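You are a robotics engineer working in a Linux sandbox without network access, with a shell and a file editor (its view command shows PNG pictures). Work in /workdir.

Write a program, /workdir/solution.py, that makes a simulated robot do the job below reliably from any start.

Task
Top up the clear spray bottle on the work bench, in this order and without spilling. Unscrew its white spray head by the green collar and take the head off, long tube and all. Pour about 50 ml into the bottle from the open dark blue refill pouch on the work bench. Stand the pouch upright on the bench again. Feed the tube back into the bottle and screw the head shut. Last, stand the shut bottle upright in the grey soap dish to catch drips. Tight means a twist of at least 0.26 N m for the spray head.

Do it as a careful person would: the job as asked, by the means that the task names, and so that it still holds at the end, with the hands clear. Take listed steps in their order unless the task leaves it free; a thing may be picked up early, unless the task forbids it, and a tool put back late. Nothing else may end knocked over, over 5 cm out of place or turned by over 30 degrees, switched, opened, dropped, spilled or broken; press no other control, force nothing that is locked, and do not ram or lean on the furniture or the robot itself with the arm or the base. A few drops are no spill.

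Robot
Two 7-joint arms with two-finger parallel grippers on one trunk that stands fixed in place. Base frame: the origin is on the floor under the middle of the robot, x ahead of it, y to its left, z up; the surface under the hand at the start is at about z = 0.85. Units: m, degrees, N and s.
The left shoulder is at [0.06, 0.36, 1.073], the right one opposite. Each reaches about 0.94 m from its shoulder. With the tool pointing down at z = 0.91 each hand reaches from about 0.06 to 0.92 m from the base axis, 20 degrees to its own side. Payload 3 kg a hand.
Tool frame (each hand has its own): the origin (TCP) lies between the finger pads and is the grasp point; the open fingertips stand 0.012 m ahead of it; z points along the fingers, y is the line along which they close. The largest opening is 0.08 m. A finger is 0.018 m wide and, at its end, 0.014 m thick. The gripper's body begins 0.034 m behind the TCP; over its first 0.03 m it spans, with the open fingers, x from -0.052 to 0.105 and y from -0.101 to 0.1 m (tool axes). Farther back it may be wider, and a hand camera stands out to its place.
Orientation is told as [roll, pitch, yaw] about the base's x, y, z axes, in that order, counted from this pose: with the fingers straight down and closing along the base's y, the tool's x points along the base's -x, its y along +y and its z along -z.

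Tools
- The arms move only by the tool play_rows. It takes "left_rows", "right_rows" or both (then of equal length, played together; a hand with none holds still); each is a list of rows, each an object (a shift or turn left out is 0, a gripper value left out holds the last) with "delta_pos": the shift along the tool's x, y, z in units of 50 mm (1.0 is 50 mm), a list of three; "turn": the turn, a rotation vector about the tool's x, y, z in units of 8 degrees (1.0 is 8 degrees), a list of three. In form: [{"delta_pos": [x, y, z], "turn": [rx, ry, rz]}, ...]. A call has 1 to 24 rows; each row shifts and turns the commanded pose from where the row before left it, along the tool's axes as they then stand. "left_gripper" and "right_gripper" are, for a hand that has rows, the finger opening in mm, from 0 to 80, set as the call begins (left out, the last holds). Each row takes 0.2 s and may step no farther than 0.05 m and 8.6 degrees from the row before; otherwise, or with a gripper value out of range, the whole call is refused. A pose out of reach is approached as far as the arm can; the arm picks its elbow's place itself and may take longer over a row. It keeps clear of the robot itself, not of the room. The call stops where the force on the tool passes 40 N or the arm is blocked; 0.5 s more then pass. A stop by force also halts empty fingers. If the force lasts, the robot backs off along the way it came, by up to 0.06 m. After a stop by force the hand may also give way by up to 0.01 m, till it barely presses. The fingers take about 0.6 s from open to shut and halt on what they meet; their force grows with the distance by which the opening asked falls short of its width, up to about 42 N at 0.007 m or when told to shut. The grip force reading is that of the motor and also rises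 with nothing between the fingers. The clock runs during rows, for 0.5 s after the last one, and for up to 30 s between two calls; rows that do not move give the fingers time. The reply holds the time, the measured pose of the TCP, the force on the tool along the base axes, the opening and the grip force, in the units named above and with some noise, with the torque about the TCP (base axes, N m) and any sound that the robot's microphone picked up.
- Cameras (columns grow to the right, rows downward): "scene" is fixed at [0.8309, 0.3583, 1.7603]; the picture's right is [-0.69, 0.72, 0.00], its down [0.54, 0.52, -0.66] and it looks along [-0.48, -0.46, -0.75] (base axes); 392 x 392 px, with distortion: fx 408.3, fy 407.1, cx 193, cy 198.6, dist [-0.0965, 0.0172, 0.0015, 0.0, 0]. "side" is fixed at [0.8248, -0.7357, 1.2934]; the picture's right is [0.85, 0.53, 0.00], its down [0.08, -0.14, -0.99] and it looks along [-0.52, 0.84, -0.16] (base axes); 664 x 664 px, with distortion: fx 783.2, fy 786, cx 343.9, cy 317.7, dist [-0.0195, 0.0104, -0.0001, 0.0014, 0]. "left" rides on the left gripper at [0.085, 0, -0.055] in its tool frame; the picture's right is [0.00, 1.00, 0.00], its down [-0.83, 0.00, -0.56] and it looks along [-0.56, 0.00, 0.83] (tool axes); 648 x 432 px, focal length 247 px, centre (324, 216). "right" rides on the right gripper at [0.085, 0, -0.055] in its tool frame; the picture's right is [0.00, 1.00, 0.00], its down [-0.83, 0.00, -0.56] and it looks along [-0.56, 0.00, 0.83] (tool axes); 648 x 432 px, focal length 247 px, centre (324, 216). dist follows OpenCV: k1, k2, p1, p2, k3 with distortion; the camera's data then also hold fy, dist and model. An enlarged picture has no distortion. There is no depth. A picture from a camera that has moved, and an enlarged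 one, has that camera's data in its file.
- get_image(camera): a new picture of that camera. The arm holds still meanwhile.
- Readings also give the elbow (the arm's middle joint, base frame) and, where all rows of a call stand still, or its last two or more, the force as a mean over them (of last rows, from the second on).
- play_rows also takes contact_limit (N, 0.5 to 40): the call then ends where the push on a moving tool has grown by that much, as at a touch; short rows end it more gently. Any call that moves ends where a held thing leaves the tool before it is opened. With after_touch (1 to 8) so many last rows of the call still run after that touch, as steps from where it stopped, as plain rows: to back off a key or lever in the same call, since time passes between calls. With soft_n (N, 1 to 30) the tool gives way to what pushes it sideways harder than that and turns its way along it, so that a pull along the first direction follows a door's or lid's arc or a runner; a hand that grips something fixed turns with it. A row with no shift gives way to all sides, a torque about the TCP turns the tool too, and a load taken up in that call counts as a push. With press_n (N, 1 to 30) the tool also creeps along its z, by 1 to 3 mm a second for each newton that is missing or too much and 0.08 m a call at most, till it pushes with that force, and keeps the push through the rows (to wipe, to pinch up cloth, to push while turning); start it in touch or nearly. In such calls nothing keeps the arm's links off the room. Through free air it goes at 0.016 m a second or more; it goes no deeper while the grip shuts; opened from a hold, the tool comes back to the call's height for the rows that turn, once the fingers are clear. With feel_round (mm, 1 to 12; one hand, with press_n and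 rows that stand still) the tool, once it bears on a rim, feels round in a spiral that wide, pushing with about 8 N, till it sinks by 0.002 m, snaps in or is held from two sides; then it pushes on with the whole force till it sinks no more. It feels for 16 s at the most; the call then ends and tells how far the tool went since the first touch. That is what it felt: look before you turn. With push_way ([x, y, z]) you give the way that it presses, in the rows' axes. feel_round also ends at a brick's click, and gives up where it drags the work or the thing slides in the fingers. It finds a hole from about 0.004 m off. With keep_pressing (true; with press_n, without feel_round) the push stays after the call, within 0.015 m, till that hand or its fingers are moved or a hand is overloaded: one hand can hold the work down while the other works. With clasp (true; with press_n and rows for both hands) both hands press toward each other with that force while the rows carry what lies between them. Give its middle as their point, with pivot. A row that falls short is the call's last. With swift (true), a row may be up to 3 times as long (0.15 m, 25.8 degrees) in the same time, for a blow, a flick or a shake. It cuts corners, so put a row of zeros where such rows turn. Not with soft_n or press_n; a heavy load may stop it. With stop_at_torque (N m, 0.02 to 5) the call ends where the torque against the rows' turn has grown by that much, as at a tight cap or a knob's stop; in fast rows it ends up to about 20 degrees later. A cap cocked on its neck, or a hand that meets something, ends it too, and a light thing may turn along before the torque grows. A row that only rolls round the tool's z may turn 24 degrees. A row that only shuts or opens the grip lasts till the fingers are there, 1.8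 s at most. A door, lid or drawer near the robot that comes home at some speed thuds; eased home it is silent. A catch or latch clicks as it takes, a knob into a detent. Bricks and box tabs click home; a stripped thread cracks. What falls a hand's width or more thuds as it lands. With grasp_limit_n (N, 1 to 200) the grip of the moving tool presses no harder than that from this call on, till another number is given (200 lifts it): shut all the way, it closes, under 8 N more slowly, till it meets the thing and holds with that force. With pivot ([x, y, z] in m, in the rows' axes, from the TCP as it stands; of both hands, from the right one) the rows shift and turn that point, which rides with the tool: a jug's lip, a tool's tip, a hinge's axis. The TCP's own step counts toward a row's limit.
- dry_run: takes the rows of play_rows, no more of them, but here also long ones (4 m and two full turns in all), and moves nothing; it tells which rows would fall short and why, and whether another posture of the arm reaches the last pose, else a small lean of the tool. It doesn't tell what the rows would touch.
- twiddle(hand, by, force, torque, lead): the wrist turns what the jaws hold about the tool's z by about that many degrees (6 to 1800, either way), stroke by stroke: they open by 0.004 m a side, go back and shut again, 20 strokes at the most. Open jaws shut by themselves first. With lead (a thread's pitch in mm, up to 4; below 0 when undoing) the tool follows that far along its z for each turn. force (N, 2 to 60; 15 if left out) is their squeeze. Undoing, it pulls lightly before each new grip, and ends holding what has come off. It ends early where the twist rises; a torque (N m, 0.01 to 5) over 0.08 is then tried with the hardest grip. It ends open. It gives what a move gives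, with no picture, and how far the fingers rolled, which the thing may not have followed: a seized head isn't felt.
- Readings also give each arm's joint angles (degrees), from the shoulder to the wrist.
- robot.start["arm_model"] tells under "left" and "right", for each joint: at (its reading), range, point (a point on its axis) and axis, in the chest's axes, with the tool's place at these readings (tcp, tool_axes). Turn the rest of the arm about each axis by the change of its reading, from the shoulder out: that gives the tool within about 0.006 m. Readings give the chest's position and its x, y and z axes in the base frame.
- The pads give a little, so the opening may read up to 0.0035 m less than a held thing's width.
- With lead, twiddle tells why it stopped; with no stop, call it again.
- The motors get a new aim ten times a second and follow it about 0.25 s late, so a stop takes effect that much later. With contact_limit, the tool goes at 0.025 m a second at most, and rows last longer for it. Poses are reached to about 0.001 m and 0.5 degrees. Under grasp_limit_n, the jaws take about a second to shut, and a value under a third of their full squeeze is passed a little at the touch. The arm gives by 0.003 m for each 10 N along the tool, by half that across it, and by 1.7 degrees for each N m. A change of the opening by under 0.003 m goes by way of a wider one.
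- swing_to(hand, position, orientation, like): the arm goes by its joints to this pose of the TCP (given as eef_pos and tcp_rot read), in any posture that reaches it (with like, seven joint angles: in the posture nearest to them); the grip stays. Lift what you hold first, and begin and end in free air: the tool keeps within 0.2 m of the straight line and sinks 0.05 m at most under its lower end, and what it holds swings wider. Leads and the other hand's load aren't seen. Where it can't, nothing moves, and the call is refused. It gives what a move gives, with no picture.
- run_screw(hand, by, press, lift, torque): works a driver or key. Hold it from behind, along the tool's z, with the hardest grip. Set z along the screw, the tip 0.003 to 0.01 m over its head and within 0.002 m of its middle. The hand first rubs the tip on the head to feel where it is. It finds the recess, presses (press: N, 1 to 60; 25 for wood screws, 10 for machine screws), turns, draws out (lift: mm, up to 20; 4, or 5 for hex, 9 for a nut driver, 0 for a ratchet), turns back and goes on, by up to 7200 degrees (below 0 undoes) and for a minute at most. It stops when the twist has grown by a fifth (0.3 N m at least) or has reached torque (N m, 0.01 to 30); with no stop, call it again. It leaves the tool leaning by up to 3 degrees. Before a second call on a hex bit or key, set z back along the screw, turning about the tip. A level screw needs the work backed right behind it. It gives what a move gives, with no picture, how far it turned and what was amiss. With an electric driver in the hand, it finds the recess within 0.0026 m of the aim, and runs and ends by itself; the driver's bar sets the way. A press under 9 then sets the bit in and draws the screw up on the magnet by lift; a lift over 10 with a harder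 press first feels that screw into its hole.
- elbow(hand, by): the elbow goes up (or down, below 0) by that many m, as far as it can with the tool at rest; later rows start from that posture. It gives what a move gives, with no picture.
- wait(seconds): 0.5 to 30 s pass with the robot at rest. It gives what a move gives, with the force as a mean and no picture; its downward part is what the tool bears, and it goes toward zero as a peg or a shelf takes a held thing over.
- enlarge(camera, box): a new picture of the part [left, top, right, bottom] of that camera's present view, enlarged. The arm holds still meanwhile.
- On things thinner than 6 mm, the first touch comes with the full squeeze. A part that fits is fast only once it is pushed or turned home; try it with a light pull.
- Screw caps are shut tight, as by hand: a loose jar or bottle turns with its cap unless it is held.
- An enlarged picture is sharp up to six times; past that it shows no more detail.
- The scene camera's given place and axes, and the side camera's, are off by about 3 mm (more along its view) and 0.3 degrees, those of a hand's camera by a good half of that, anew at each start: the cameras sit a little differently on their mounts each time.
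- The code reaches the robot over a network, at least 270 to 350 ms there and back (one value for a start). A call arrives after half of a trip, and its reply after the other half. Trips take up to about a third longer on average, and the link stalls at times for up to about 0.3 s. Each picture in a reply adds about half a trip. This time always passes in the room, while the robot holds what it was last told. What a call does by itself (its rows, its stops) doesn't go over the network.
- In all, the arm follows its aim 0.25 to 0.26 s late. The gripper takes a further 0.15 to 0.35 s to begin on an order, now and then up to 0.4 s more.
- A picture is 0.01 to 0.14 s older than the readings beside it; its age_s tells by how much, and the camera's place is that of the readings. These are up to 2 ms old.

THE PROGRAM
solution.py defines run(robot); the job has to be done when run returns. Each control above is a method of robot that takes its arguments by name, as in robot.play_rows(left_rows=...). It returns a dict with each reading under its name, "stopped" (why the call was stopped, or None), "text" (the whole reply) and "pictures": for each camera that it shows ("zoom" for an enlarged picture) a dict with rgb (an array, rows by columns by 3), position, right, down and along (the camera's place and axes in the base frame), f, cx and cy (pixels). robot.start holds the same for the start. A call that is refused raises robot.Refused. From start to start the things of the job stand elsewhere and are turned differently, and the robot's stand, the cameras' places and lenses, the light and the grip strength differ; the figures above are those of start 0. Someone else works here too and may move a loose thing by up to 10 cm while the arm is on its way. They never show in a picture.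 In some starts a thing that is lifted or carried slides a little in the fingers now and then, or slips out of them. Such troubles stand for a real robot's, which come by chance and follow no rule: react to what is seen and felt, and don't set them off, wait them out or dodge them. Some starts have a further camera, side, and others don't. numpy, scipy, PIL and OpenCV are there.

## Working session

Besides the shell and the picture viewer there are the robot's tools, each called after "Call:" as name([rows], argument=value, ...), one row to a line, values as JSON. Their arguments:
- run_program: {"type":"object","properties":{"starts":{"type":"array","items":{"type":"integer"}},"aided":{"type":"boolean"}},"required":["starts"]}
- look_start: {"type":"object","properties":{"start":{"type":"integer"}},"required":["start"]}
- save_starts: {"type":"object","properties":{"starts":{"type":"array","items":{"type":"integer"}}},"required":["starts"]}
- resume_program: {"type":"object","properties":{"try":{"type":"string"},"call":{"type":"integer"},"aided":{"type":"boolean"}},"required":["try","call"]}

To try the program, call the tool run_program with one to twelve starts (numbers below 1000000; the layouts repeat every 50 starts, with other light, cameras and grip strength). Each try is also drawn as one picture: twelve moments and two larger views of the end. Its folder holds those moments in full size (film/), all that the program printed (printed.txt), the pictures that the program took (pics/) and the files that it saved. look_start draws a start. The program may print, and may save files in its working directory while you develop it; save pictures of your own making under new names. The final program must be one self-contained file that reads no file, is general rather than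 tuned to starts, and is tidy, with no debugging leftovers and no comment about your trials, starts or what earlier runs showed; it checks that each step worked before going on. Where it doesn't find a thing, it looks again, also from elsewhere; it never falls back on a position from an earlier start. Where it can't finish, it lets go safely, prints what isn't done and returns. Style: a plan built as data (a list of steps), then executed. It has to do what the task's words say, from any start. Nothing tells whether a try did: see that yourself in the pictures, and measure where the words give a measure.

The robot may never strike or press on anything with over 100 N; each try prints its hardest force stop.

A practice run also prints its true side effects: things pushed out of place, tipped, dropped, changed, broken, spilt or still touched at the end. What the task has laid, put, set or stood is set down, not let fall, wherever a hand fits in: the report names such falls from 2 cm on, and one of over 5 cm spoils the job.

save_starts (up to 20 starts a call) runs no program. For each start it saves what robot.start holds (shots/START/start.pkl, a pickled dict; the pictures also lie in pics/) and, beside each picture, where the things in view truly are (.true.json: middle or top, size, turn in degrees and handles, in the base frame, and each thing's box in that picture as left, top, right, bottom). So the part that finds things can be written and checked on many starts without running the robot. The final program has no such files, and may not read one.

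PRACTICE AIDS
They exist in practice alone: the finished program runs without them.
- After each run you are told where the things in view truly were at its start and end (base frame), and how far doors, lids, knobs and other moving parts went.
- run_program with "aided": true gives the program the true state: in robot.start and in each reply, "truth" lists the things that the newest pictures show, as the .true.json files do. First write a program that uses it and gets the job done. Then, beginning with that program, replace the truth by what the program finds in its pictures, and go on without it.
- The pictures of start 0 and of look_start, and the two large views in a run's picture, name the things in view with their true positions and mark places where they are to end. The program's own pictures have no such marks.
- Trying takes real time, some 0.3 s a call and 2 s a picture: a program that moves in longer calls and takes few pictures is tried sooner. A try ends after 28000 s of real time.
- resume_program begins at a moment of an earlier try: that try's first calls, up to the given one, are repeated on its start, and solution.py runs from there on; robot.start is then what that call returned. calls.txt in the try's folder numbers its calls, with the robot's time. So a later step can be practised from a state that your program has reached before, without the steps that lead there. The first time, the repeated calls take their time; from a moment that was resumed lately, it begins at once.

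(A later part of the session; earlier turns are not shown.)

```bash
cd /workdir/dev; cat p2_find.py
```

```text
# ---------------------------------------------------------------- finding things

def millimetres(*points):
    return np.vstack(points) / 1000


def oval(long, wide, height, middle=0, squareness=2):
    """Points round a level oval with these half axes."""
    angles = np.radians(np.arange(0, 360, 12))
    circle = np.column_stack([np.cos(angles), np.sin(angles)])
    outline = circle / norm(circle, squareness, axis=1, keepdims=True) * [long, wide]
    return np.column_stack([outline + [middle, 0], np.full(len(angles), height)])


def placed(points, thing):
    """A thing's own points in the base frame. A thing is (x, y, heading, lift off the bench)."""
    cos, sin = toward(thing[2])
    return points @ np.array([[cos, sin, 0], [-sin, cos, 0], [0, 0, 1]]) + point(thing, thing[3])


class Model(NamedTuple):
    """How a thing looks. Probes, parts and marks are lists of (feature, points, weight)."""
    name: str
    probes: list    # spots that show a feature (or lack it), for the rough search
    parts: list     # convex shapes whose outlines stand out, for the fit
    freedom: tuple  # how far the fit steps in x, y, heading and lift for each metre of slack
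    slacks: tuple
    least: float    # the lowest score that counts as seen
    marks: list = []  # like the probes, but fine enough for the fit

    def match(self, view, thing, slack):
        outlines = [weight * view.contrast(feature, placed(points, thing), slack)
                    for feature, points, weight in self.parts]
        marks = [weight * view.sample(feature, placed(points, thing), 0.6 * slack)
                 for feature, points, weight in self.marks]
        return sum(outlines + marks)


COLLAR = Model(
    "collar",
    probes=[("green", millimetres(oval(12, 12, 224)[::6]), 1)],
    parts=[("green", millimetres(oval(16.3, 16.3, 217), oval(16.5, 16.5, 239.5)), 1)],
    freedom=(1, 1, 0, 0), slacks=(0.005, 0.002, 0.0007), least=0.22)

HELD_COLLAR = COLLAR._replace(freedom=(1, 1, 0, 1), least=0.15)

HEAD = COLLAR._replace(
    name="spray head",
    probes=COLLAR.probes + [("green", millimetres([50, 0, 272]), 0.7)],
    parts=COLLAR.parts + [("green", millimetres(oval(6, 8, 262, 49, 3), oval(6, 8, 279, 49, 3)), 0.5)],
    freedom=(1, 1, 1000, 0))

POUCH_RIM = millimetres(oval(14.4, 7.8, 234.5, 47.6), np.linspace([31, 0, 236], [19, 0, 248], 8))
POUCH = Model(
    "pouch",
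    probes=[("blue", millimetres([[u, 0, h] for u in (-45, 0, 45) for h in (135, 205)]), 1),
            ("blue", millimetres([[u, 0, 190] for u in (-85, 85)], [[u, 0, 280] for u in (-30, 30)]), -0.6),
            ("line", POUCH_RIM[::5], 1)],
    parts=[("blue", millimetres([-61, 0, 250], [22, 0, 250], oval(14, 7, 234, 47.6),
                                oval(59, 11, 150), oval(58, 13, 70), oval(52, 17, 0)), 1)],
    marks=[("line", POUCH_RIM, 0.6), ("line", millimetres(oval(8, 3, 234.5, 47.6)), -0.4)],
    freedom=(1, 1, 800, 0), slacks=(0.008, 0.003, 0.001), least=0.32)

DISH_SHAPE = millimetres(oval(62, 45, 24, 0, 4.5), oval(52, 35, 0, 0, 4.5))
DISH = Model(
    "soap dish",
    probes=[("slate", millimetres(oval(48, 31, 18, 0, 4)[::3], [0, 0, 10]), 1),
            ("slate", millimetres(oval(78, 60, 18, 0, 4)[::3]), -0.7)],
    parts=[("slate", DISH_SHAPE, 1), ("light", DISH_SHAPE, -0.4)],
    freedom=(1, 1, 1000, 0), slacks=(0.008, 0.004), least=0.3)

BOTTLE = Model(
    "bottle",
    probes=[("clear", millimetres([[0, 0, h] for h in (60, 100, 140, 180, 220)]), 1),
            ("blue", millimetres(oval(20, 8, 12)[::5]), 1),
            ("dark", millimetres([[0, 0, h] for h in (10, 60, 100, 140, 180, 220)]), -2)],
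    parts=[("clear", millimetres(oval(38, 21, 0), oval(47, 26, 60), oval(45, 25, 115), oval(28, 21, 160)), 1),
           ("blue", millimetres(oval(34, 18, 3, 0, 2.5), oval(40, 22, 24, 0, 2.5)), 0.4)],
    marks=[("dark", millimetres([[0, 0, h] for h in (60, 100, 140, 180)]), -0.3)],
    freedom=(1, 1, 1000, 0), slacks=(0.008, 0.003), least=0.12)

NECK = Model(
    "bottle's neck",
    probes=[("clear", millimetres([[0, 0, h] for h in (190, 205, 220, 232)]), 1),
            ("clear", millimetres(oval(26, 26, 244)[::3]), -1)],
    parts=[("clear", millimetres(oval(13.3, 13.3, 238), oval(14.3, 14.3, 229), oval(14.3, 14.3, 222)), 1),
           ("clear", millimetres(oval(16.3, 16.3, 212), oval(20, 20, 200), oval(21.3, 21.3, 180)), 0.5)],
    freedom=(1, 1, 0, 0), slacks=(0.005, 0.002, 0.0007), least=0.1)

TUBE_TIP = Model(
    "tube's tip",
    probes=[("clear", millimetres([[0, 0, h] for h in (3, 8, 13, 18)]), 1),
            ("clear", millimetres(oval(9, 9, 10)[::3], [[0, 0, -8]] * 3), -1)],
    parts=[("clear", millimetres(oval(2, 2, 0), oval(2, 2, 20, -1.5)), 1)],
    freedom=(1, 1, 0, 0), slacks=(0.003, 0.001), least=0.15)


def likely_places(model, views, near, within):
    """Scan the bench, or the part of it round `near`, for a few distinct likely places of a thing."""
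    low, high = ((0.2, -0.6), (1.05, 0.6)) if near is None else (near[:2] - within, near[:2] + within)
    step, lift = within / 15, 0.0 if near is None else near[3]
    cells = np.mgrid[low[0]:high[0]:step, low[1]:high[1]:step, 0:1].reshape(3, -1).T[:, None]
    places, scores = [], []
    for heading in range(0, 360, 20) if model.freedom[2] else [near[2]]:
        places.append(np.column_stack([cells[:, 0, :2], np.tile([heading, lift], (len(cells), 1))]))
        scores.append(sum(weight * view.sample(feature, cells + placed(points, (0, 0, heading, lift)), step / 2)
                          for feature, points, weight in model.probes for view in views))
    places, scores = np.vstack(places), np.concatenate(scores)
    for _ in range(6):
        best = places[scores.argmax()]
        yield best
        alike = (norm(places[:, :2] - best[:2], axis=1) < 2.5 * step) & (abs(wrap(places[:, 2] - best[2])) < 100)
        scores[alike] = -np.inf


def locate(model, views, near=None, within=0.15):
    """Find a thing in the views as (x, y, heading, lift), or give None."""
    def score(thing, slack):
        doubt = 0 if near is None else 0.05 * abs(wrap(thing[2] - near[2])) / 180
        return np.mean([model.match(view, thing, slack) for view in views]) - doubt

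    seeds = list(likely_places(model, views, near, within)) + ([] if near is None else [near])
    thing = refine(score, seeds, model.freedom, model.slacks)
    best_half = np.sort([model.match(view, thing, model.slacks[-1]) for view in views])[len(views) // 2:]
    locate.last = thing, best_half.mean()
    return thing if best_half.mean() >= model.least else None


def confirm(model, views, thing, tolerance=0.012):
    """Find a thing again, more exactly, where it is thought to be."""
    seen = locate(model, views, thing, 3 * tolerance)
    if seen is None or norm(seen[:2] - thing[:2]) > tolerance or abs(wrap(seen[2] - thing[2])) > 20:
        raise Setback(f"the {model.name} is not seen where it was expected")
    return np.r_[seen[:2], thing[2] + wrap(seen[2] - thing[2]), seen[3]]


def in_pinch(points, seat):
    """The pouch's own points in the pouring hand's axes. Its seat is (sag, shift across, shift along)."""
    upright = points[..., ::-1] * [1, -1, 1] + [-POUR_PINCH[1], seat[1], seat[2] - POUR_PINCH[0]]
    return Rotation.from_euler("y", seat[0], degrees=True).apply(upright)


def find_seat(views, tool, axes, near):
    """How the pouch sits in the pouring hand, by the pale rim and dark inside of its mouth."""
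    inside = millimetres(oval(13.8, 7, 234.5, 47.6, 1.7))
    rim = millimetres(oval(14.7, 7.9, 234.5, 47.6, 1.7))

    def match(seat, slack):
        return np.mean([view.sample("line", tool + in_pinch(rim, seat) @ axes.T, 0.6 * slack)
                        - view.contrast("light", tool + in_pinch(inside, seat) @ axes.T, slack) for view in views])

    def score(seat, slack):
        return match(seat, slack) - abs(seat - near) @ (0.01, 25, 15)

    seeds = [near + (sag, 0, along) for sag in (-5, 0, 5, 10) for along in (-0.006, 0, 0.006)]
    seat = refine(score, seeds, (600, 1, 1), (0.002, 0.0006))
    find_seat.last = seat, match(seat, 0.0006)
    if match(seat, 0.0006) < 0.45:
        raise Setback("the pouch's mouth is not seen where it was expected")
    return seat


def liquid_level(view, bottle):
    """The height at which the liquid's blue ends on the bottle's far wall."""
    far = np.sign((bottle[:2] - view.position[:2]) @ toward(bottle[2]))
    heights = np.arange(0, 90, 0.1)
    lines = np.array([[(36 * far, across, height) for height in heights] for across in range(-10, 11, 2)]) / 1000
    blue = view.read("blue", view.project(placed(lines, bottle)), 1)
    plateau = np.median(blue[:, :80])
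    if plateau < 0.25:
        raise Setback("the liquid in the bottle is not to be seen")
    return np.median(heights[np.cumsum(blue - plateau / 2, axis=1).argmax(axis=1)]) / 1000


# ---------------------------------------------------------------- room on the bench

def gap(places, thing):
    """How far places are from the side of the bottle, the pouch or the dish."""
    offsets = places - thing[:2]
    along = np.clip(offsets @ toward(thing[2]), -0.03, 0.03)
    return norm(offsets - along[..., None] * toward(thing[2]), axis=-1) - 0.035


def grid(xs, ys, step=0.01):
    return np.moveaxis(np.mgrid[xs[0]:xs[1]:step, ys[0]:ys[1]:step], 0, -1)


def lack(value, need):
    return np.maximum(0, need - value)


class Room:
    """Where the bench is free of all but the things of the job."""
    CELL = 0.004

    def __init__(self, views, things):
        self.cells = grid((0.16, 1.05), (-0.8, 0.9), self.CELL)
        xs, ys = self.cells[:, 0, 0], self.cells[0, :, 1]
        bare, busy = self.seen_from(views, 0.0)
        nearest = min(thing[0] for thing in things)
        edges = self.lines(bare, busy, abs(self.cells[..., 1]) < 0.4, axis=2)
        self.front = max(xs[edges & (xs < nearest)], default=nearest - 0.03)
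        edges = self.lines(bare, busy, abs(self.cells[..., 0] - self.front - 0.18) < 0.15, axis=1)
        self.wall = min(ys[edges & (ys > 0.45)], default=ys[-1])
        free = bare.any(axis=0) & self.seen_from(views, 0.09)[0].any(axis=0)
        for thing in things:
            free |= gap(self.cells, thing) < 0.07
        free = ~ndimage.binary_opening(~free, iterations=2)
        free &= (self.cells[..., 0] > self.front) & (self.cells[..., 1] < self.wall)
        self.distances = self.CELL * ndimage.distance_transform_edt(free)

    def seen_from(self, views, height):
        """For each view, the cells behind which it sees bare bench, and those that show something else."""
        points = np.dstack([self.cells, np.full(self.cells.shape[:2], BENCH + height)])
        values = np.array([view.read("bare", view.project(points), outside=np.nan) for view in views])
        return values > 0.9, values <= 0.9

    @staticmethod
    def lines(bare, busy, band, axis):
        """Which rows or columns of cells show an edge along most of a band."""
        return (busy & band).sum(axis=(0, axis)) > 1.5 * (bare & band).sum(axis=(0, axis))

    def clearance(self, places, things=()):
        index = np.moveaxis((places - self.cells[0, 0]) / self.CELL, -1, 0)
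        clutter = ndimage.map_coordinates(self.distances, index, order=1)
        return np.min([clutter] + [gap(places, thing) for thing in things], axis=0)

    def effort(self, start, end, things, tall=None):
        """The cost of carrying a load straight; the hand on top of it needs more room from a `tall` thing."""
        places = np.linspace(*np.broadcast_arrays(start, end), 16)
        crowding = lack(self.clearance(places, things), 0.075) ** 2
        if tall is not None:
            crowding += lack(gap(places, tall), 0.13) ** 2
        return norm(end - start, axis=-1) * (1 + 20000 * crowding.mean(axis=0))

    def route(self, start, end, things, tall=None):
        """The places to carry a load through."""
        vias = grid((0.26, 0.86), (-0.6, 0.45), 0.02).reshape(-1, 2)
        cost = sum(self.effort(place[:2], vias, things, tall) for place in (start, end))
        return [vias[cost.argmin()], end[:2]]

    def work_spot(self, dish):
        """Where both arms can swing round the bottle."""
        spots = grid((0.42, 0.66), (-0.04, 0.18)).reshape(-1, 2)
        crowding = (lack(self.clearance(spots, [dish]), 0.075) + lack(spots[:, 0] - self.front, 0.09)
                    + lack(self.clearance(spots - (0, 0.25)), 0.08) + lack(self.wall - spots[:, 1], 0.57))
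        return spots[(abs(spots - (0.45, 0.05)) @ (1, 0.5) + 10 * crowding).argmin()]

    def pouch_spot(self, work_spot, dish):
        """Where the pouch is out of the right arm's way, and ready to pour from."""
        wish = work_spot - (0.05, 0.44)
        spots = wish + grid((-0.06, 0.1), (-0.06, 0.001)).reshape(-1, 2)
        return spots[(norm(spots - wish, axis=1) + 10 * lack(self.clearance(spots, [dish]), 0.08)).argmin()]

    def spot_aside(self, bottle, pouch, dish):
        """The handiest spot for the bottle that leaves room for a hand over the pouch."""
        spots = grid((0.36, 0.68), (-0.06, 0.28)).reshape(-1, 2)
        crowding = (lack(self.clearance(spots, [dish]), 0.07) + lack(norm(spots - pouch[:2], axis=1), 0.2)
                    + lack(self.wall - spots[:, 1], 0.45) + lack(spots[:, 1] - pouch[1], 0.1))
        return spots[(self.effort(bottle[:2], spots, [pouch, dish]) + 100 * crowding).argmin()]
```

```bash
cd /workdir/dev; cat p3_rig.py; cat shim.py mk.sh res.py
```

```text
# ---------------------------------------------------------------- the robot

class Rig:
    """Moves the hands through poses, and reads their senses."""

    def __init__(self, robot):
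        self.robot = robot
        self.state = robot.start
        self.pose = {hand: np.r_[0, 0, 0, 2 * INWARD[hand], 90] for hand in HANDS}
        self.axes = {}
        self.camera = {}
        for hand in HANDS:
            self.sync(hand)
            self.camera[hand] = Camera(robot.start["pictures"][hand], *self.measured(hand))

    def measured(self, hand):
        turn = Rotation.from_euler("xyz", self.state[hand + "_tcp_rot"], degrees=True)
        return np.array(self.state[hand + "_eef_pos"]), turn.as_matrix() * [-1, 1, -1]

    def sync(self, hand):
        """Take the measured pose as the one that the next rows start from."""
        position, axes = self.measured(hand)
        heading = self.pose[hand][3] + wrap(heading_of(axes[:, 1]) + 90 - self.pose[hand][3])
        dip = heading_of([axes[:2, 2] @ toward(heading), -axes[2, 2]])
        self.pose[hand], self.axes[hand] = np.r_[position, heading, dip], axes

    def rows(self, hand, poses):
        position, axes = self.pose[hand][:3], self.axes[hand]
        rows = []
        for goal in poses:
            goal_axes = tool_axes(*goal[3:])
            turn = Rotation.from_matrix(axes.T @ goal_axes).as_rotvec(degrees=True)
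            rows.append({"delta_pos": (axes.T @ (goal[:3] - position) / 0.05).tolist(),
                         "turn": (turn / 8).tolist()})
            position, axes = goal[:3], goal_axes
        return rows

    def play(self, ways, pace, **options):
        """Move hands together through their lists of poses; tell why they stopped early."""
        ways = {hand: np.vstack([self.pose[hand], way]) for hand, way in ways.items()}
        legs = np.diff(np.stack(list(ways.values())), axis=1)
        effort = np.maximum(norm(legs[..., :3], axis=2) / 0.05, norm(legs[..., 3:], axis=2) / 8.6)
        marks = np.r_[0, np.cumsum(effort.max(axis=0) / pace + 1e-6)]
        cuts = np.linspace(0, marks[-1], int(marks[-1] / 22) + 2)
        for begin, end in zip(cuts, cuts[1:]):
            count = np.arange(1, int(end - begin) + 4)
            eased = np.cumsum(np.minimum(3, np.minimum(count, count[::-1])))
            times = begin + (end - begin) * eased / eased[-1]
            poses = {hand: np.column_stack([np.interp(times, marks, part) for part in way.T])
                     for hand, way in ways.items()}
            rows = {hand + "_rows": self.rows(hand, poses[hand]) for hand in ways}
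            self.state = self.robot.play_rows(**rows, **options)
            if self.state["stopped"]:
                for hand in ways:
                    self.sync(hand)
                return self.state["stopped"]
            for hand in ways:
                self.arrive(hand, poses[hand][-1])
        return None

    def arrive(self, hand, goal):
        """Note that a hand is at its goal; when it is unloaded, learn from how it misses it."""
        position, axes = self.measured(hand)
        if norm(position - goal[:3]) > 0.012:
            self.sync(hand)
            raise Setback(f"the {hand} hand cannot reach its goal")
        share = 0.2 if norm(self.state[hand + "_wrist_force"]) < 2 else 0.0
        self.pose[hand] = goal + np.r_[share * (position - goal[:3]), 0, 0]
        self.axes[hand] = Rotation.from_matrix([tool_axes(*goal[3:]), axes]).mean([1 - share, share]).as_matrix()

    def move(self, hand, *way, pace=FREE, opening=None):
        stopped = self.play({hand: way}, pace, **({} if opening is None else {hand + "_gripper": opening}))
        if stopped:
            raise Setback(f"a move of the {hand} hand was stopped: {stopped}")

    def travel(self, hand, goal):
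        """Go to a pose; unless it is close by, over the top of all that stands on the bench."""
        here = self.pose[hand]
        if norm(goal[:2] - here[:2]) > 0.025 or abs(goal[3] - here[3]) > 15:
            self.move(hand, aloft(here), aloft(goal), goal)
        elif norm(goal[:3] - here[:3]) > 0.003 or norm(goal[3:] - here[3:]) > 1:
            self.move(hand, goal)

    def lower(self, hand, height, force=2.5):
        """Sink until something bears the hand or its load; tell whether that came about."""
        goal = self.pose[hand].copy()
        goal[2] = BENCH + height
        return bool(self.play({hand: [goal]}, CREEP, contact_limit=force))

    def reaches(self, hand, *way):
        reply = self.robot.dry_run(**{hand + "_rows": self.rows(hand, way)})
        return "every row is in reach" in reply["text"]

    def grip(self, hand, opening, force=200):
        """Set the fingers' opening in millimetres."""
        self.state = self.robot.play_rows(
            **{hand + "_rows": [{}] * 2, hand + "_gripper": opening}, grasp_limit_n=force)

    def width(self, hand):
        return self.state[hand + "_width"]

    def feel(self, hand, count=1):
        """The mean force and torque on a resting hand."""
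        readings = []
        for _ in range(count):
            self.state = self.robot.wait(seconds=0.5)
            readings.append([self.state[hand + "_mean force"], self.state[hand + "_torque"]])
        return np.mean(readings, axis=0)

    def look(self, hand, at=None, span=0.05):
        """A view from a hand: the whole picture, or enlarged to `span` round a point."""
        camera = self.camera[hand]
        if at is None:
            return camera.view(self.robot.get_image(camera=hand)["pictures"][hand])
        position, axes = self.measured(hand)
        box = camera.box(axes.T @ (at - position), span)
        return camera.view(self.robot.enlarge(camera=hand, box=box)["pictures"]["zoom"])




# ======================= development shim =======================
import pickle
LOG=[]; TR={}; EV=open('events.txt','w'); PIC=[0]
def ev(*a): print(*a,file=EV,flush=True)
class Spy:
    def __init__(s,r): s.r=r; s.start=r.start; s.Refused=r.Refused; s.n=0; s.note(r.start)
    def note(s,x):
        t=x.get('truth')
        if t:
            for o in (t['things'] if isinstance(t,dict) else t): TR[o['name']]=o
    def __getattr__(s,name):
        def f(**k):
            x=getattr(s.r,name)(**k); s.n+=1; s.note(x)
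            if name=='dry_run': ev(s.n,'dry',x['text'][:100].replace('\n',' '))
            elif name=='wait': ev(s.n,'wait',*[f"{h[0].upper()} F{x[h+'_mean force']} T{x[h+'_torque']}" for h in HANDS])
            elif name=='play_rows':
                hs=[h for h in HANDS if h+'_rows' in k]
                ev(s.n,x['time'],{a:b for a,b in k.items() if 'rows' not in a},*[f"{h[0].upper()} {x[h+'_eef_pos']} F{x[h+'_wrist_force']} T{x[h+'_torque']} w{x[h+'_width']} g{x[h+'_grip_force']} q{np.round(x[h+'_joint angles']).astype(int).tolist()}" for h in hs],'STOP '+x['stopped'] if x['stopped'] else '',
                   {a:b for a,b in x.items() if not a.startswith(('left','right','chest','text','truth','pictures','time','stopped')) and b is not None} or '',
                   '|',*[f"{n[-5:]}{TR[n]['centre']} y{TR[n].get('yaw')} t{TR[n].get('tilt')}" for n in ('spray bottle','spray head','open refill pouch','soap dish') if n in TR and 'centre' in TR[n]])
            return x
        return f
def log(name,vs,a):
    LOG.append(dict(name=name,pics=[v.n for v in vs],args=pickle.loads(pickle.dumps(a)),truth=dict(TR),cams=[(v.bal,v.off) for v in vs])); pickle.dump(LOG,open('log.pkl','wb'))
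_view=Camera.view
def view(s,p):
    v=_view(s,p); v.n=PIC[0]; PIC[0]+=1; v.bal=s.balance; v.off=s.offset; return v
Camera.view=view
KIND=[(HEAD,'head','spray head'),(COLLAR,'collar','spray head'),(HELD_COLLAR,'held','spray head'),(POUCH,'pouch','open refill pouch'),(DISH,'dish','soap dish'),(BOTTLE,'bottle','spray bottle'),(NECK,'neck','spray bottle'),(TUBE_TIP,'tip','spray bottle')]
_locate=locate
def locate(model,views,near=None,*a):
    kind,N=[k[1:] for k in KIND if k[0] is model][0]; log(kind,views,(near,)+a)
    r=_locate(model,views,near,*a); t,s=locate.last; e=''
    if N in TR and 'centre' in TR[N]: e='err',np.round((t[:2]-TR[N]['centre'][:2])*1000,1).tolist(),round(float(wrap(t[2]-TR[N].get('yaw',0))))
    ev('SEE',kind,[v.n for v in views],np.round(t,4).tolist(),round(float(s),2),'NONE' if r is None else '',*e); return r
_fs=find_seat
def find_seat(views,*a):
    log('lip',views,a)
    try: return _fs(views,*a)
    finally: ev('SEE seat',[v.n for v in views],np.round(find_seat.last[0]*[1,1000,1000],1).tolist(),round(float(find_seat.last[1]),2))
_ll=liquid_level
def liquid_level(v,b): log('level',[v],(b,)); r=_ll(v,b); ev('SEE level',v.n,round(r*ML_PER_METRE,1)); return r
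_pouring=pouring
def _wrapstep(f):
    def g(job):
        ev('==',f.__name__); print(f.__name__,SPY.n,end=' ')
        pickle.dump({k:(v.__dict__ if k=='room' and v else v) for k,v in job.__dict__.items() if k not in('rig','holds')}|dict(holds={h:v and v.name for h,v in job.holds.items()},pose=job.rig.pose,axes=job.rig.axes,cams={h:(c.balance,c.offset) for h,c in job.rig.camera.items()}),open(f'job_{SPY.n}.pkl','wb'))
        if f.__name__=='pour' and WEIGH: g.w=job.rig.feel('right',WEIGH)[0][2]
        r=f(job)
        if f.__name__=='pour' and WEIGH: print('[by weight %.1f]'%((job.rig.feel('right',WEIGH)[0][2]-g.w)/0.00981),end=' ')
        return r
    g.name=f.__name__; return g
WEIGH=0
PLAN[:]=[(n,[_wrapstep(f) for f in fs]) for n,fs in PLAN]
_run=run
def run(robot):
    global SPY
    SPY=Spy(robot); _run(SPY)
#!/bin/bash
cd /workdir; cat dev/p1_base.py dev/p2_core.py > solution.py; printf '\n\n' >> solution.py; cat dev/p2_find.py dev/p3_rig.py dev/p4_job.py "$@" >> solution.py
python3 - <<'P'
import re; s=open('/workdir/solution.py').read(); s=re.sub(r'\n{4,}','\n\n\n',s); open('/workdir/solution.py','w').write(s); compile(s,'s','exec'); print(s.count('\n'),'lines')
P
# res.py run call [experiment.py] : build a solution.py that resumes with the saved job state
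import sys,base64,subprocess,re
run='/workdir/runs/'+sys.argv[1].replace('/','_start'); n=int(sys.argv[2])
blob=base64.b64encode(__import__('zlib').compress(open(f'{run}/job_{n}.pkl','rb').read())).decode()
steps=re.findall(r'(\w+) (\d+) ',open(run+'/printed.txt').read()); step=[s for s,k in steps if int(k)==n][-1]
code=f'''
import base64,zlib
ST=pickle.loads(zlib.decompress(base64.b64decode("{blob}")))
def restore(robot):
    global SPY
    SPY=Spy(robot); SPY.n={n}
    rig=Rig.__new__(Rig); rig.robot=SPY; rig.state=SPY.wait(seconds=0.5); rig.pose=ST['pose']; rig.axes=ST['axes']; rig.camera={{}}
    for h in HANDS:
        c=rig.camera[h]=Camera(SPY.get_image(camera=h)['pictures'][h],*rig.measured(h)); c.balance,c.offset=ST['cams'][h]; PIC[0]+=1
    job=Job.__new__(Job); job.__dict__.update(ST); job.rig=rig; job.room=Room.__new__(Room); job.room.__dict__.update(ST['room'])
    job.holds={{h:v and [k for k in (BY_COLLAR,BY_BODY,BY_SEAL) if k.name==v][0] for h,v in ST['holds'].items()}}
    return job
'''
if len(sys.argv)>3: code+=open(sys.argv[3]).read()
else: code+=f'''
def run(robot):
    global Job
    job=restore(robot); Job=lambda r:job
    k=[i for i,(n,fs) in enumerate(PLAN) if "{step}" in [f.name for f in fs]][0]; del PLAN[:k]
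    fs=PLAN[0][1]; j=[f.name for f in fs].index("{step}")
    def once(f):
        def g(job):
            if g.done: f(job)
            g.done=True
        g.done=False; return g
    fs[:j]=map(once,fs[:j]); _run(SPY)
'''
open('/workdir/tmp/res_tail.py','w').write(code); subprocess.run(['/workdir/dev/mk.sh','dev/shim.py','tmp/res_tail.py']); print(step)
```

```bash
cd /workdir/dev; head -c 29000 p4_job.py
```

```text
# ---------------------------------------------------------------- holding and looking

class Hold(NamedTuple):
    name: str
    widths: tuple   # the openings at which the fingers really hold the thing
    opening: float  # to take it and to let it go, in millimetres
    force: float


BY_COLLAR = Hold("collar", (0.028, 0.037), 48, 200)
BY_BODY = Hold("bottle", (0.042, 0.058), 80, 35)
BY_SEAL = Hold("pouch", (0.0006, 0.008), 34, 200)

STANDOFF = 0.08
OPEN_DEPTH = 0.42  # farther in from the bench's edge, there may be a shelf overhead

# Where each hand looks over the bench from. It rests at the first place.
LOOKOUTS = {"left": [(0.36, 0.38), (0.36, 0.14), (0.5, 0.2), (0.3, 0.2)],
            "right": [(0.36, -0.36), (0.36, -0.14), (0.5, -0.2), (0.3, -0.2)]}


class Job:
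    """What is known of the things on the bench."""

    def __init__(self, robot):
        self.rig = Rig(robot)
        self.holds = dict.fromkeys(HANDS)
        self.room = None
        self.bottle = None     # x, y, the nozzle's heading, the spray head's lift
        self.body = None       # the heading of the bottle's long side
        self.pouch = None      # x, y, the heading of its mouth, 0
        self.dish = None       # x, y, the heading of its long side, 0
        self.turner = "left"   # the hand that works the collar; the other holds the bottle
        self.head_off = False
        self.seat = None       # of the pouch, while it is in the pouring hand
        self.poured = 0.0


def holding(job, hand):
    hold = job.holds[hand]
    return hold is not None and hold.widths[0] < job.rig.width(hand) < hold.widths[1]


def check_hold(job, hand):
    if not holding(job, hand):
        raise Setback(f"the {hand} hand does not hold the {job.holds[hand].name}")


def take(job, hand, hold, *approach):
    job.holds[hand] = hold
    job.rig.move(hand, *approach, pace=CLOSE, opening=hold.opening)
    job.rig.grip(hand, 0, hold.force)
    check_hold(job, hand)


def release(job, hand):
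    """Open the fingers and draw them straight back."""
    job.rig.grip(hand, job.holds[hand].opening)
    job.holds[hand] = None
    here = job.rig.pose[hand]
    job.rig.move(hand, here - np.r_[STANDOFF * tool_axes(*here[3:])[:, 2], 0, 0], pace=CARRY)


def lift(job, hand, by):
    job.rig.move(hand, shifted(job.rig.pose[hand], up=by), pace=CLOSE)
    check_hold(job, hand)


def carry(job, hand, route, heading):
    """Carry a lifted thing along a route; the hand turns to a heading on the longest leg."""
    here = job.rig.pose[hand]
    longest = norm(np.diff([here[:2], *route], axis=0), axis=1).argmax()
    job.rig.move(hand, *[np.r_[place, here[2], heading if leg >= longest else here[3], here[4]]
                         for leg, place in enumerate(route)], pace=CARRY)
    check_hold(job, hand)


def set_down(job, hand, height):
    """Lower a held thing until it stands, with the hand at about this height, and let it go."""
    if not job.rig.lower(hand, height - 0.015):
        raise Setback(f"the {hand} hand's load does not meet its support")
    release(job, hand)


def go_to_lookout(job, hand, place, dip=80):
    here = job.rig.pose[hand]
    if job.room and here[0] > job.room.front + OPEN_DEPTH:
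        job.rig.move(hand, np.r_[job.room.front + OPEN_DEPTH, here[1:]])
    job.rig.move(hand, aloft(job.rig.pose[hand]), pose(np.array(place), 0.57, 2 * INWARD[hand], dip), opening=80)


def find_bottle(job, views):
    """The bottle and the heading of its long side, or None."""
    if job.head_off:
        body = locate(BOTTLE, views, np.r_[job.bottle[:2], job.body, 0])
        return None if body is None else (np.r_[body[:2], job.bottle[2:]], body[2])
    head = locate(HEAD, views, job.bottle, 0.15 if job.bottle is None else 0.2)
    if head is None:
        return None
    body = locate(BOTTLE, views, np.r_[head[:3], 0], 0.01)
    in_line = body is None or abs(wrap(body[2] - head[2], 180)) < 20
    return head, head[2] if in_line else body[2]


def survey(job):
    """Look from more and more places, until the bottle, the pouch and the dish are all found."""
    views = []
    for turn in range(len(LOOKOUTS["right"])):
        for hand in ["right"] if job.head_off else HANDS:
            go_to_lookout(job, hand, LOOKOUTS[hand][turn])
            views.append(job.rig.look(hand))
        if turn > 0:
            found = find_bottle(job, views), locate(POUCH, views), locate(DISH, views)
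            if all(thing is not None for thing in found):
                (job.bottle, job.body), job.pouch, job.dish = found
                job.room = job.room or Room(views, [job.bottle, job.pouch, job.dish])
                return
    raise Setback("the bottle, the pouch and the dish are not all seen standing on the bench")


# ---------------------------------------------------------------- setting out

# The headings from which each hand can turn the collar, and hold the bottle's body.
TURN_RANGE = {"left": (-135.0, -55.0), "right": (65.0, 135.0)}
HOLD_RANGE = {"left": (-95.0, -60.0), "right": (60.0, 95.0)}
NOZZLE_LEEWAY = 45.0  # the collar is free only from behind the nozzle, give or take this
POUR_HEADING = 80.0


def at_collar(bottle, heading, back=0.0):
    return pose(bottle, COLLAR_HEIGHT + bottle[3], heading, back=back)


def fits_collar(job, hand, bottle, heading):
    """Whether a hand can get at the collar from this heading, clear of the pouch and the wall."""
    arm = bottle[:2] - np.outer([0.12, 0.22, 0.32], toward(heading))
    return (gap(arm, job.pouch).min() > 0.11 and arm[:, 1].max() < job.room.wall - 0.1
            and job.rig.reaches(hand, at_collar(bottle, heading, STANDOFF), at_collar(bottle, heading)))


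def circle_to(job, hand, heading):
    """Bring a free hand to its standoff from the collar, round the bottle if it is there already."""
    here, goal = job.rig.pose[hand], at_collar(job.bottle, heading, STANDOFF)
    if abs(heading - here[3]) > 1 and norm(here[:3] - at_collar(job.bottle, here[3], STANDOFF)[:3]) < 0.04:
        job.rig.move(hand, *arc(here, job.bottle, heading - here[3]), goal)
    else:
        job.rig.travel(hand, goal)


def sight_head(job):
    """Look at the spray head from above and a little to one side, where the nozzle shows."""
    aside = (0.1 if job.bottle[0] < 0.44 else -0.1, 0)
    job.rig.travel("left", shifted(pose(job.bottle, 0.4, INWARD["left"], 25, back=0.1), aside))
    job.bottle = confirm(HEAD, [job.rig.look("left")], job.bottle)


def sight_collar(job, hand):
    job.bottle = confirm(COLLAR, [job.rig.look(hand, point(job.bottle, 0.24), 0.06)], job.bottle)


def grip_collar(job, hand, heading):
    circle_to(job, hand, heading)
    sight_collar(job, hand)
    take(job, hand, BY_COLLAR, at_collar(job.bottle, heading, 0.05), at_collar(job.bottle, heading))


def carry_bottle(job, hand, spot, heading, obstacles):
    angle = heading - job.rig.pose[hand][3]
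    carry(job, hand, job.room.route(job.bottle, spot, obstacles), heading)
    job.bottle = np.r_[spot[:2], job.bottle[2] + angle, job.bottle[3]]
    job.body += angle


def shift_bottle(job, spot):
    """Carry the shut bottle to a spot, and stand it with its long side across the robot."""
    headings = wrap(job.bottle[2] + np.array([-10, -25, 5, -40, 20, 35]))
    heading = next((heading for heading in headings if fits_collar(job, "left", job.bottle, heading)), None)
    if heading is None:
        raise Setback("the collar is out of reach")
    grip_collar(job, "left", heading)
    lift(job, "left", 0.03)
    carry_bottle(job, "left", spot, heading + wrap(90 - job.body, 180), [job.pouch, job.dish])
    set_down(job, "left", COLLAR_HEIGHT)
    sight_collar(job, "left")


def make_room(job):
    """Move the bottle off if its head is in the way of a hand over the pouch."""
    ends = job.bottle[:2] + np.outer([-0.04, 0.01, 0.06], toward(job.bottle[2]))
    if norm(ends - job.pouch[:2], axis=1).min() < 0.135:
        go_to_lookout(job, "right", LOOKOUTS["right"][0])
        sight_head(job)
        shift_bottle(job, job.room.spot_aside(job.bottle, job.pouch, job.dish))
    go_to_lookout(job, "left", LOOKOUTS["left"][0])


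def park_pouch(job):
    """Stand the pouch to the right of where the bottle is worked on, with its mouth toward it."""
    rig = job.rig
    spot = job.room.pouch_spot(job.bottle[:2] if job.head_off else job.room.work_spot(job.dish), job.dish)
    if norm(job.pouch[:2] - spot) < 0.015 and abs(wrap(job.pouch[2] - POUR_HEADING)) < 10:
        return

    def over(height, dip):
        return pose(job.pouch, height, heading + wrap(job.pouch[2] - heading, 180), dip)

    heading = 210 + wrap(job.pouch[2] - 210, 180)
    dip = next((dip for dip in (90, 110, 70)
                if rig.reaches("right", aloft(over(LIFT_PINCH, dip)), over(LIFT_PINCH, dip))), None)
    if dip is None:
        raise Setback("the pouch is out of reach")
    rig.travel("right", aloft(over(LIFT_PINCH, dip)))
    job.pouch = confirm(POUCH, [rig.look("right")], job.pouch)
    take(job, "right", BY_SEAL, over(0.28, dip), over(LIFT_PINCH, dip))
    lift(job, "right", 0.03)
    heading = rig.pose["right"][3]
    carry(job, "right", job.room.route(job.pouch, spot, [job.bottle, job.dish], tall=job.bottle), heading)
    carry(job, "right", [spot], 170 + wrap(heading + POUR_HEADING - job.pouch[2] - 170))
    set_down(job, "right", LIFT_PINCH)
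    job.pouch = confirm(POUCH, [rig.look("right")], np.r_[spot, POUR_HEADING, 0], 0.02)


def centre_bottle(job):
    """Bring the bottle between the hands."""
    job.rig.travel("right", pose(job.pouch, 0.4, INWARD["right"], 25))
    sight_head(job)
    spot = job.room.work_spot(job.dish)
    if norm(job.bottle[:2] - spot) > 0.015 or abs(wrap(job.body - 90, 180)) > 5:
        shift_bottle(job, spot)
    else:
        circle_to(job, "left", INWARD["left"])


# ---------------------------------------------------------------- the screw

TIGHT_TORQUE = 0.42


def at_body(bottle, heading, back=0.0):
    return pose(bottle, 0.11, heading, back=0.018 + back)


def hold_bottle(job, hand):
    """Take the bottle by its body, so that the other hand can work the collar."""
    heading = INWARD[hand] + wrap(job.body - INWARD[hand], 180)
    job.turner = OTHER[hand]
    circle_to(job, hand, heading)
    job.rig.move(hand, at_body(job.bottle, heading, 0.06), opening=BY_BODY.opening)
    if not job.holds[job.turner]:
        sight_collar(job, job.turner)
    take(job, hand, BY_BODY, at_body(job.bottle, heading))


def turn_bottle(job, heading):
    """Turn the whole bottle on its spot, until the hand that holds its body has this heading."""
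    hand = OTHER[job.turner]
    angle = heading - job.rig.pose[hand][3]
    if abs(angle) > 1:
        job.rig.move(hand, *arc(job.rig.pose[hand], job.bottle, angle), pace=CARRY)
        job.bottle[2] += angle
        job.body += angle


def release_bottle(job):
    hand = OTHER[job.turner]
    turn_bottle(job, INWARD[hand])
    job.rig.grip(hand, BY_BODY.opening)
    job.holds[hand] = None
    job.rig.move(hand, at_body(job.bottle, INWARD[hand], 0.06), at_collar(job.bottle, INWARD[hand], STANDOFF),
                 pace=CARRY)


def best_stroke(job, way):
    """The angle of the longest stroke that the hands can make now, and the headings to begin it from."""
    holder = OTHER[job.turner]
    turns = np.linspace(*TURN_RANGE[job.turner][::way], 41)
    holds = np.linspace(*HOLD_RANGE[holder][::-way], 15)
    strokes = [(abs(turns[-1] - turn) + abs(holds[-1] - hold), turn, hold)
               for turn in turns for hold in holds
               if abs(wrap(job.bottle[2] + hold - job.rig.pose[holder][3] - turn)) <= NOZZLE_LEEWAY]
    return max(strokes, default=(0, None, None))


def begin_stroke(job, way):
    """Take a new grip on the collar; the hands change roles when the nozzle has come round."""
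    if best_stroke(job, way)[0] < 30:
        release_bottle(job)
        hold_bottle(job, job.turner)
    angle, turn, hold = best_stroke(job, way)
    if not angle:
        raise Setback("neither hand can get at the collar")
    turn_bottle(job, hold)
    grip_collar(job, job.turner, turn)


def stroke_left(job, way):
    """How far the turning and the holding hand can still swing, undoing for way = 1."""
    turner, holder = job.turner, OTHER[job.turner]
    return np.array([TURN_RANGE[turner][way > 0] - job.rig.pose[turner][3],
                     HOLD_RANGE[holder][way < 0] - job.rig.pose[holder][3]])


def twist(job, way, most=360.0, pace=CARRY, **options):
    """Turn collar and bottle against each other, to the stroke's end or by `most`; tell of any stop."""
    rig, hands = job.rig, (job.turner, OTHER[job.turner])
    starts = [rig.pose[hand] for hand in hands]
    angles = stroke_left(job, way)
    angles *= most / max(np.ptp(angles), most)
    rises = THREAD_PITCH * (angles[0] - angles[1]) / 360, 0.0
    stopped = rig.play({hand: arc(start, job.bottle, angle, rise)
                        for hand, start, angle, rise in zip(hands, starts, angles, rises)}, pace, **options)
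    collar, body = [rig.pose[hand][3] - start[3] for hand, start in zip(hands, starts)]
    job.bottle[2] += collar
    job.bottle[3] = np.clip(job.bottle[3] + THREAD_PITCH * (collar - body) / 360, 0, THREAD_LENGTH)
    job.body += body
    for hand in hands:
        check_hold(job, hand)
    return stopped


def head_is_loose(job):
    """Pull lightly on the collar, and tell whether it comes up freely."""
    seated = job.rig.pose[job.turner]
    job.rig.move(job.turner, shifted(seated, up=0.005), pace=CREEP)
    if job.rig.feel(job.turner)[0][2] > -3:
        return True
    job.rig.move(job.turner, seated, pace=CREEP)
    return False


def unscrew(job):
    hold_bottle(job, "right")
    for _ in range(11):
        begin_stroke(job, 1)
        stopped = twist(job, 1)
        if stopped:
            raise Setback(f"the collar does not turn: {stopped}")
        if job.turner == "left" and head_is_loose(job):
            return
        release(job, job.turner)
    raise Setback("the spray head does not come loose")


def hold_head_aside(job):
    """Lift the tube clear, and hold the spray head where the left camera can watch the bottle."""
    here = job.rig.pose["left"]
    watch = pose(job.bottle[:2] + (-0.039, 0.261), 0.28, -135)
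    job.rig.move("left", shifted(here, up=0.04),
                 at_height(shifted(here, -TUBE_BEND / 2 * toward(job.bottle[2])), TUBE_CLEAR), pace=CLOSE)
    check_hold(job, "left")
    job.rig.move("left", at_height(watch, TUBE_CLEAR), watch, pace=CARRY)
    check_hold(job, "left")


def take_head_off(job):
    job.head_off = True
    hold_head_aside(job)
    release_bottle(job)


# ---------------------------------------------------------------- pouring

POUR_ML = 50
ML_PER_METRE = 3200  # of the liquid's level in the bottle
POUR_APPROACH = ((10, 0.03, 0.1), (40, 0.03, 0.04), (60, 0.02, 0.01))  # tilt, up, back


def sight_neck(job, headings=(120, 60), height=0.24):
    """Find the open bottle's neck from close by; give the views."""
    rig, views = job.rig, []
    for heading in headings:
        here, station = rig.pose["right"], pose(job.bottle, 0.26, heading, 10, back=STANDOFF)
        if norm(here[:2] - station[:2]) < 0.1 and here[4] < 15:
            rig.move("right", *arc(here, job.bottle, heading - here[3]), station)
        else:
            rig.travel("right", station)
        views.append(rig.look("right", point(job.bottle, height), 0.06))
    job.bottle[:2] = confirm(NECK, views, np.r_[job.bottle[:3], 0], 0.015)[:2]
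    return views


def at_pouch(pouch, dip=0.0, back=0.0):
    return pose(pouch, POUR_PINCH[1], wrap(pouch[2]), dip, back - POUR_PINCH[0])


def take_pouch(job):
    """Pinch the pouch's top seal at the corner away from its mouth."""
    rig = job.rig
    rig.travel("right", pose(job.pouch, 0.4, wrap(job.pouch[2]), 45, back=STANDOFF))
    views = [rig.look("right")]
    job.pouch = confirm(POUCH, views, job.pouch)
    rig.travel("right", at_pouch(job.pouch, back=STANDOFF))
    views.append(rig.look("right"))
    confirm(POUCH, views[1:], job.pouch)
    job.pouch = confirm(POUCH, views, job.pouch)
    take(job, "right", BY_SEAL, at_pouch(job.pouch))
    job.seat = np.zeros(3)
    lift(job, "right", 0.035)


def pouring(job, tilt, up=0.0, back=0.0):
    """The right hand's pose that has the tilted pouch's lip over the bottle's mouth."""
    goal = pose(job.bottle, MOUTH_HEIGHT + 0.01 + up, POUR_HEADING, tilt + job.seat[0], back)
    goal[:3] -= tool_axes(*goal[3:]) @ in_pinch(POUCH_LIP, job.seat)
    return goal


def sight_lip(job):
    """See how the pouch sits in the fingers, and that the bottle's neck is still under it."""
    check_hold(job, "right")
    tool, axes = job.rig.measured("right")
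    between = (tool + axes @ in_pinch(POUCH_LIP, job.seat) + point(job.bottle, MOUTH_HEIGHT)) / 2
    views = [job.rig.look(hand, between, 0.045) for hand in HANDS]
    job.seat = find_seat(views, tool, axes, job.seat)
    confirm(NECK, views[:1], np.r_[job.bottle[:3], 0])


def content(job):
    """The millilitres in the bottle, but for a fixed amount."""
    view = job.rig.look("left", point(job.bottle, 0.04), 0.06)
    return ML_PER_METRE * liquid_level(view, np.r_[job.bottle[:2], job.body, 0])


def pour(job):
    """Pour in sips, and read the bottle's level after each to choose the next one's tilt."""
    rig = job.rig
    before = content(job) - job.poured
    rig.move("right", *[pouring(job, *stage) for stage in POUR_APPROACH], pace=CLOSE)
    sight_lip(job)
    tilt = 80.0
    rig.move("right", pouring(job, tilt - 6), pace=CLOSE)
    while job.poured < POUR_ML - 2.5:
        if tilt > 110:
            raise Setback("no more comes out of the pouch")
        sight_lip(job)
        rig.move("right", *[pouring(job, tilt - less) for less in (6, 0, 0.5, 0, 0.5, 0, 6)], pace=0.1)
        rig.feel("right", 2)
        sip = content(job) - before - job.poured
        job.poured += sip
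        tilt += np.clip((min(10, POUR_ML - job.poured) - 0.6 * sip) / 4.4, -1, 2)
    rig.move("right", pouring(job, 70), pace=CLOSE)
    rig.feel("right", 4)


def stand_pouch(job):
    """Right the pouch and stand it where it was, unless that is done already."""
    if job.seat is None:
        return
    rig = job.rig
    above = shifted(at_pouch(job.pouch, job.seat[0]), up=0.035)
    stages = [pouring(job, *stage) for stage in POUR_APPROACH[::-1] if stage[0] < rig.pose["right"][4]]
    rig.move("right", *stages, above, pace=CLOSE)
    check_hold(job, "right")
    set_down(job, "right", POUR_PINCH[1])
    job.seat = None
    job.pouch = confirm(POUCH, [rig.look("right")], job.pouch, 0.02)


# ---------------------------------------------------------------- closing up

def feed_tube(job):
    """Hang the tube's tip over the neck, see where it really is, and lower it in."""
    rig = job.rig
    hover = pose(job.bottle[:2] - TUBE_BEND * toward(job.bottle[2]), TUBE_CLEAR, TURN_RANGE["left"][1])
    lean = 0.0
    for headings in ((120, 60), (60, 120), (120, 60)):
        hover[4] += lean
        rig.move("left", at_height(rig.pose["left"], TUBE_CLEAR), hover, pace=CARRY)
        check_hold(job, "left")
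        views = sight_neck(job, headings)
        tip = locate(TUBE_TIP, views, np.r_[job.bottle[:3], TUBE_CLEAR - TUBE_LENGTH], 0.06)
        if tip is None:
            raise Setback("the tube's tip is not seen over the bottle")
        miss = tip[:2] - job.bottle[:2]
        lean = np.degrees(miss @ toward(hover[3]) / TUBE_LENGTH)
        if abs(lean) < 2:
            break
    aimed = shifted(hover, -miss)
    if rig.play({"left": [aimed, shifted(aimed, up=-0.04)]}, 2 * CREEP, contact_limit=2):
        raise Setback("the tube does not go in")
    rig.move("left", pose(job.bottle, COLLAR_HEIGHT + 0.045, *hover[3:]), pace=CLOSE)


def seat_collar(job):
    """Centre the collar over the neck by sight; if it lands on the rim, try round about."""
    rig = job.rig
    views = sight_neck(job, (60, 120), 0.25)
    tool, angles = rig.measured("left")[0], rig.pose["left"][3:]
    collar = confirm(HELD_COLLAR, views, np.r_[tool[:2], 0, tool[2] - BENCH - COLLAR_HEIGHT])
    centre = job.bottle[:2] + tool[:2] - collar[:2]
    seated = tool[2] - BENCH - collar[3] + THREAD_LENGTH
    tries = [(0, 0)] + [(radius, angle) for radius in (0.0016, 0.003) for angle in range(0, 360, 60)]
    for radius, angle in tries:
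        above = pose(centre + radius * toward(angle), seated + 0.025, *angles)
        rig.move("left", at_height(rig.pose["left"], seated + 0.025), above, pace=2 * CREEP)
        if not rig.lower("left", seated - 0.008):
            break
        if rig.pose["left"][2] < BENCH + seated + 0.008:
            check_hold(job, "left")
            job.head_off, job.bottle[3] = False, THREAD_LENGTH
            return
    raise Setback("the collar does not sit on the neck")


def screw_shut(job):
    """Screw on in full strokes, and in small steps once the collar resists."""
    if not job.holds["left"]:
        circle_to(job, "left", INWARD["left"])
    hold_bottle(job, "right")
    for _ in range(12):
        if not job.holds[job.turner]:
            begin_stroke(job, -1)
        twist(job, -1, stop_at_torque=0.18)
        torque = job.rig.feel(job.turner, 2)[1][2]
        while torque < TIGHT_TORQUE and stroke_left(job, -1)[0] < -1:
            twist(job, -1, most=2.0 if torque > 0.15 else 8.0, pace=CLOSE)
            torque = job.rig.feel(job.turner, 2)[1][2]
        release(job, job.turner)
        if torque >= TIGHT_TORQUE:
            release_bottle(job)
            if job.bottle[3] > THREAD_LENGTH / 2:
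                raise Setback("the collar binds before it is down")
            return
    raise Setback("the spray head does not come tight")


def sight_dish(job, hand):
    ys = sorted(y for _, y in LOOKOUTS[hand][:2])
    go_to_lookout(job, hand, (0.38, np.clip(job.dish[1] - 0.3 * np.sign(INWARD[hand]), *ys)), 90)
    seen = locate(DISH, [job.rig.look(hand)], job.dish)
    if seen is None:
        raise Setback("the soap dish is not seen near where it was")
    moved = norm(seen[:2] - job.dish[:2]) > 0.006 or abs(wrap(seen[2] - job.dish[2], 180)) > 10
    job.dish = seen
    return moved


def headings_for_dish(job, hand, takes):
    """The headings to take the bottle from and to put it down from, so that it lies along the dish."""
    choices = []
    for first in takes:
        for last in np.sign(INWARD[hand]) * np.arange(10, 106, 5):
            askew = abs(wrap(job.body + last - first - job.dish[2], 180))
            choices.append((max(askew, 6) + 0.3 * abs(abs(last) - 60), first, last))
    for _, first, last in sorted(choices)[:60]:
        if fits_collar(job, hand, job.dish, last):
            return first, last
    raise Setback("the soap dish is out of reach")


def into_dish(job):
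    """One hand carries the bottle while the other watches the dish."""
    hand = min(HANDS, key=lambda hand: abs(wrap(job.bottle[2] - INWARD[hand])))
    sight_dish(job, OTHER[hand])
    nozzle = INWARD[hand] + wrap(job.bottle[2] - INWARD[hand])
    takes = [heading for heading in nozzle + np.arange(-45, 46, 7.5) if 20 <= abs(heading) <= 140]
    first, last = headings_for_dish(job, hand, [heading for heading in takes
                                                if fits_collar(job, hand, job.bottle, heading)])
    grip_collar(job, hand, first)
    lift(job, hand, 0.04)
    for _ in range(4):
        carry_bottle(job, hand, job.dish, last, [job.pouch])
        if not sight_dish(job, OTHER[hand]):
            set_down(job, hand, COLLAR_HEIGHT + DISH_FLOOR)
            job.bottle[3] = DISH_FLOOR
            sight_collar(job, hand)
            return
        last = headings_for_dish(job, hand, [last])[1]
    raise Setback("the soap dish does not stay in one place")


def clear_hands(job):
    for hand in HANDS:
        go_to_lookout(job, hand, LOOKOUTS[hand][0])


# ---------------------------------------------------------------- the plan

PLAN = [
    ("find the things on the bench", [survey]),
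    ("unscrew the spray head and take it off", [make_room, park_pouch, centre_bottle, unscrew, take_head_off]),
    ("pour from the pouch into the bottle", [park_pouch, sight_neck, take_pouch, pour]),
    ("stand the pouch on the bench again", [stand_pouch]),
    ("feed the tube back into the bottle", [feed_tube, seat_collar]),
    ("screw the spray head shut", [screw_shut]),
    ("stand the bottle in the soap dish", [into_dish]),
    ("take the hands away", [clear_hands]),
]
ATTEMPTS = 4


def put_down(job):
    """Stand what the hands carry and let it go. A spray head that is off the bottle stays in hand."""
    job.head_off = job.head_off and holding(job, "left")
    if job.seat is not None and holding(job, "right"):
        stand_pouch(job)
    job.seat = None
    for hand in (job.turner, OTHER[job.turner]):
        if hand == "left" and job.head_off:
            hold_head_aside(job)
        elif job.holds[hand] is BY_BODY:
            release_bottle(job)
        elif holding(job, hand):
            set_down(job, hand, COLLAR_HEIGHT)
        elif job.holds[hand]:
            release(job, hand)


def give_up(job):
    """Put everything down, a loose spray head on its side, and take the hands away."""
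    put_down(job)
    if job.head_off:
        here = job.rig.pose["left"]
        job.rig.move("left", np.r_[here[:4], 90], at_height(np.r_[here[:4], 90], 0.1), pace=CARRY)
        set_down(job, "left", 0.03)
    clear_hands(job)


def carry_out(job, steps):
    """Run the steps of one stage; after a setback, free the hands, look again and begin anew."""
    for attempt in range(ATTEMPTS):
        try:
            for step in [put_down, survey] * (attempt > 0) + steps:
                step(job)
            return True
        except (Setback, job.rig.robot.Refused) as setback:
            print(f"Setback: {setback}.")
    return False


def run(robot):
    job = Job(robot)
    for number, (_, steps) in enumerate(PLAN):
        if not carry_out(job, steps):
            print("Not done:", "; ".join(name for name, _ in PLAN[number:]))
            try:
                give_up(job)
            except (Setback, robot.Refused) as setback:
                print(f"The hands stay where they are: {setback}.")
            return
    print(f"Done: poured about {job.poured:.0f} ml.")
```

```bash
cd /workdir/dev; tail -c +29001 p4_job.py
```

```text
(no output)
```

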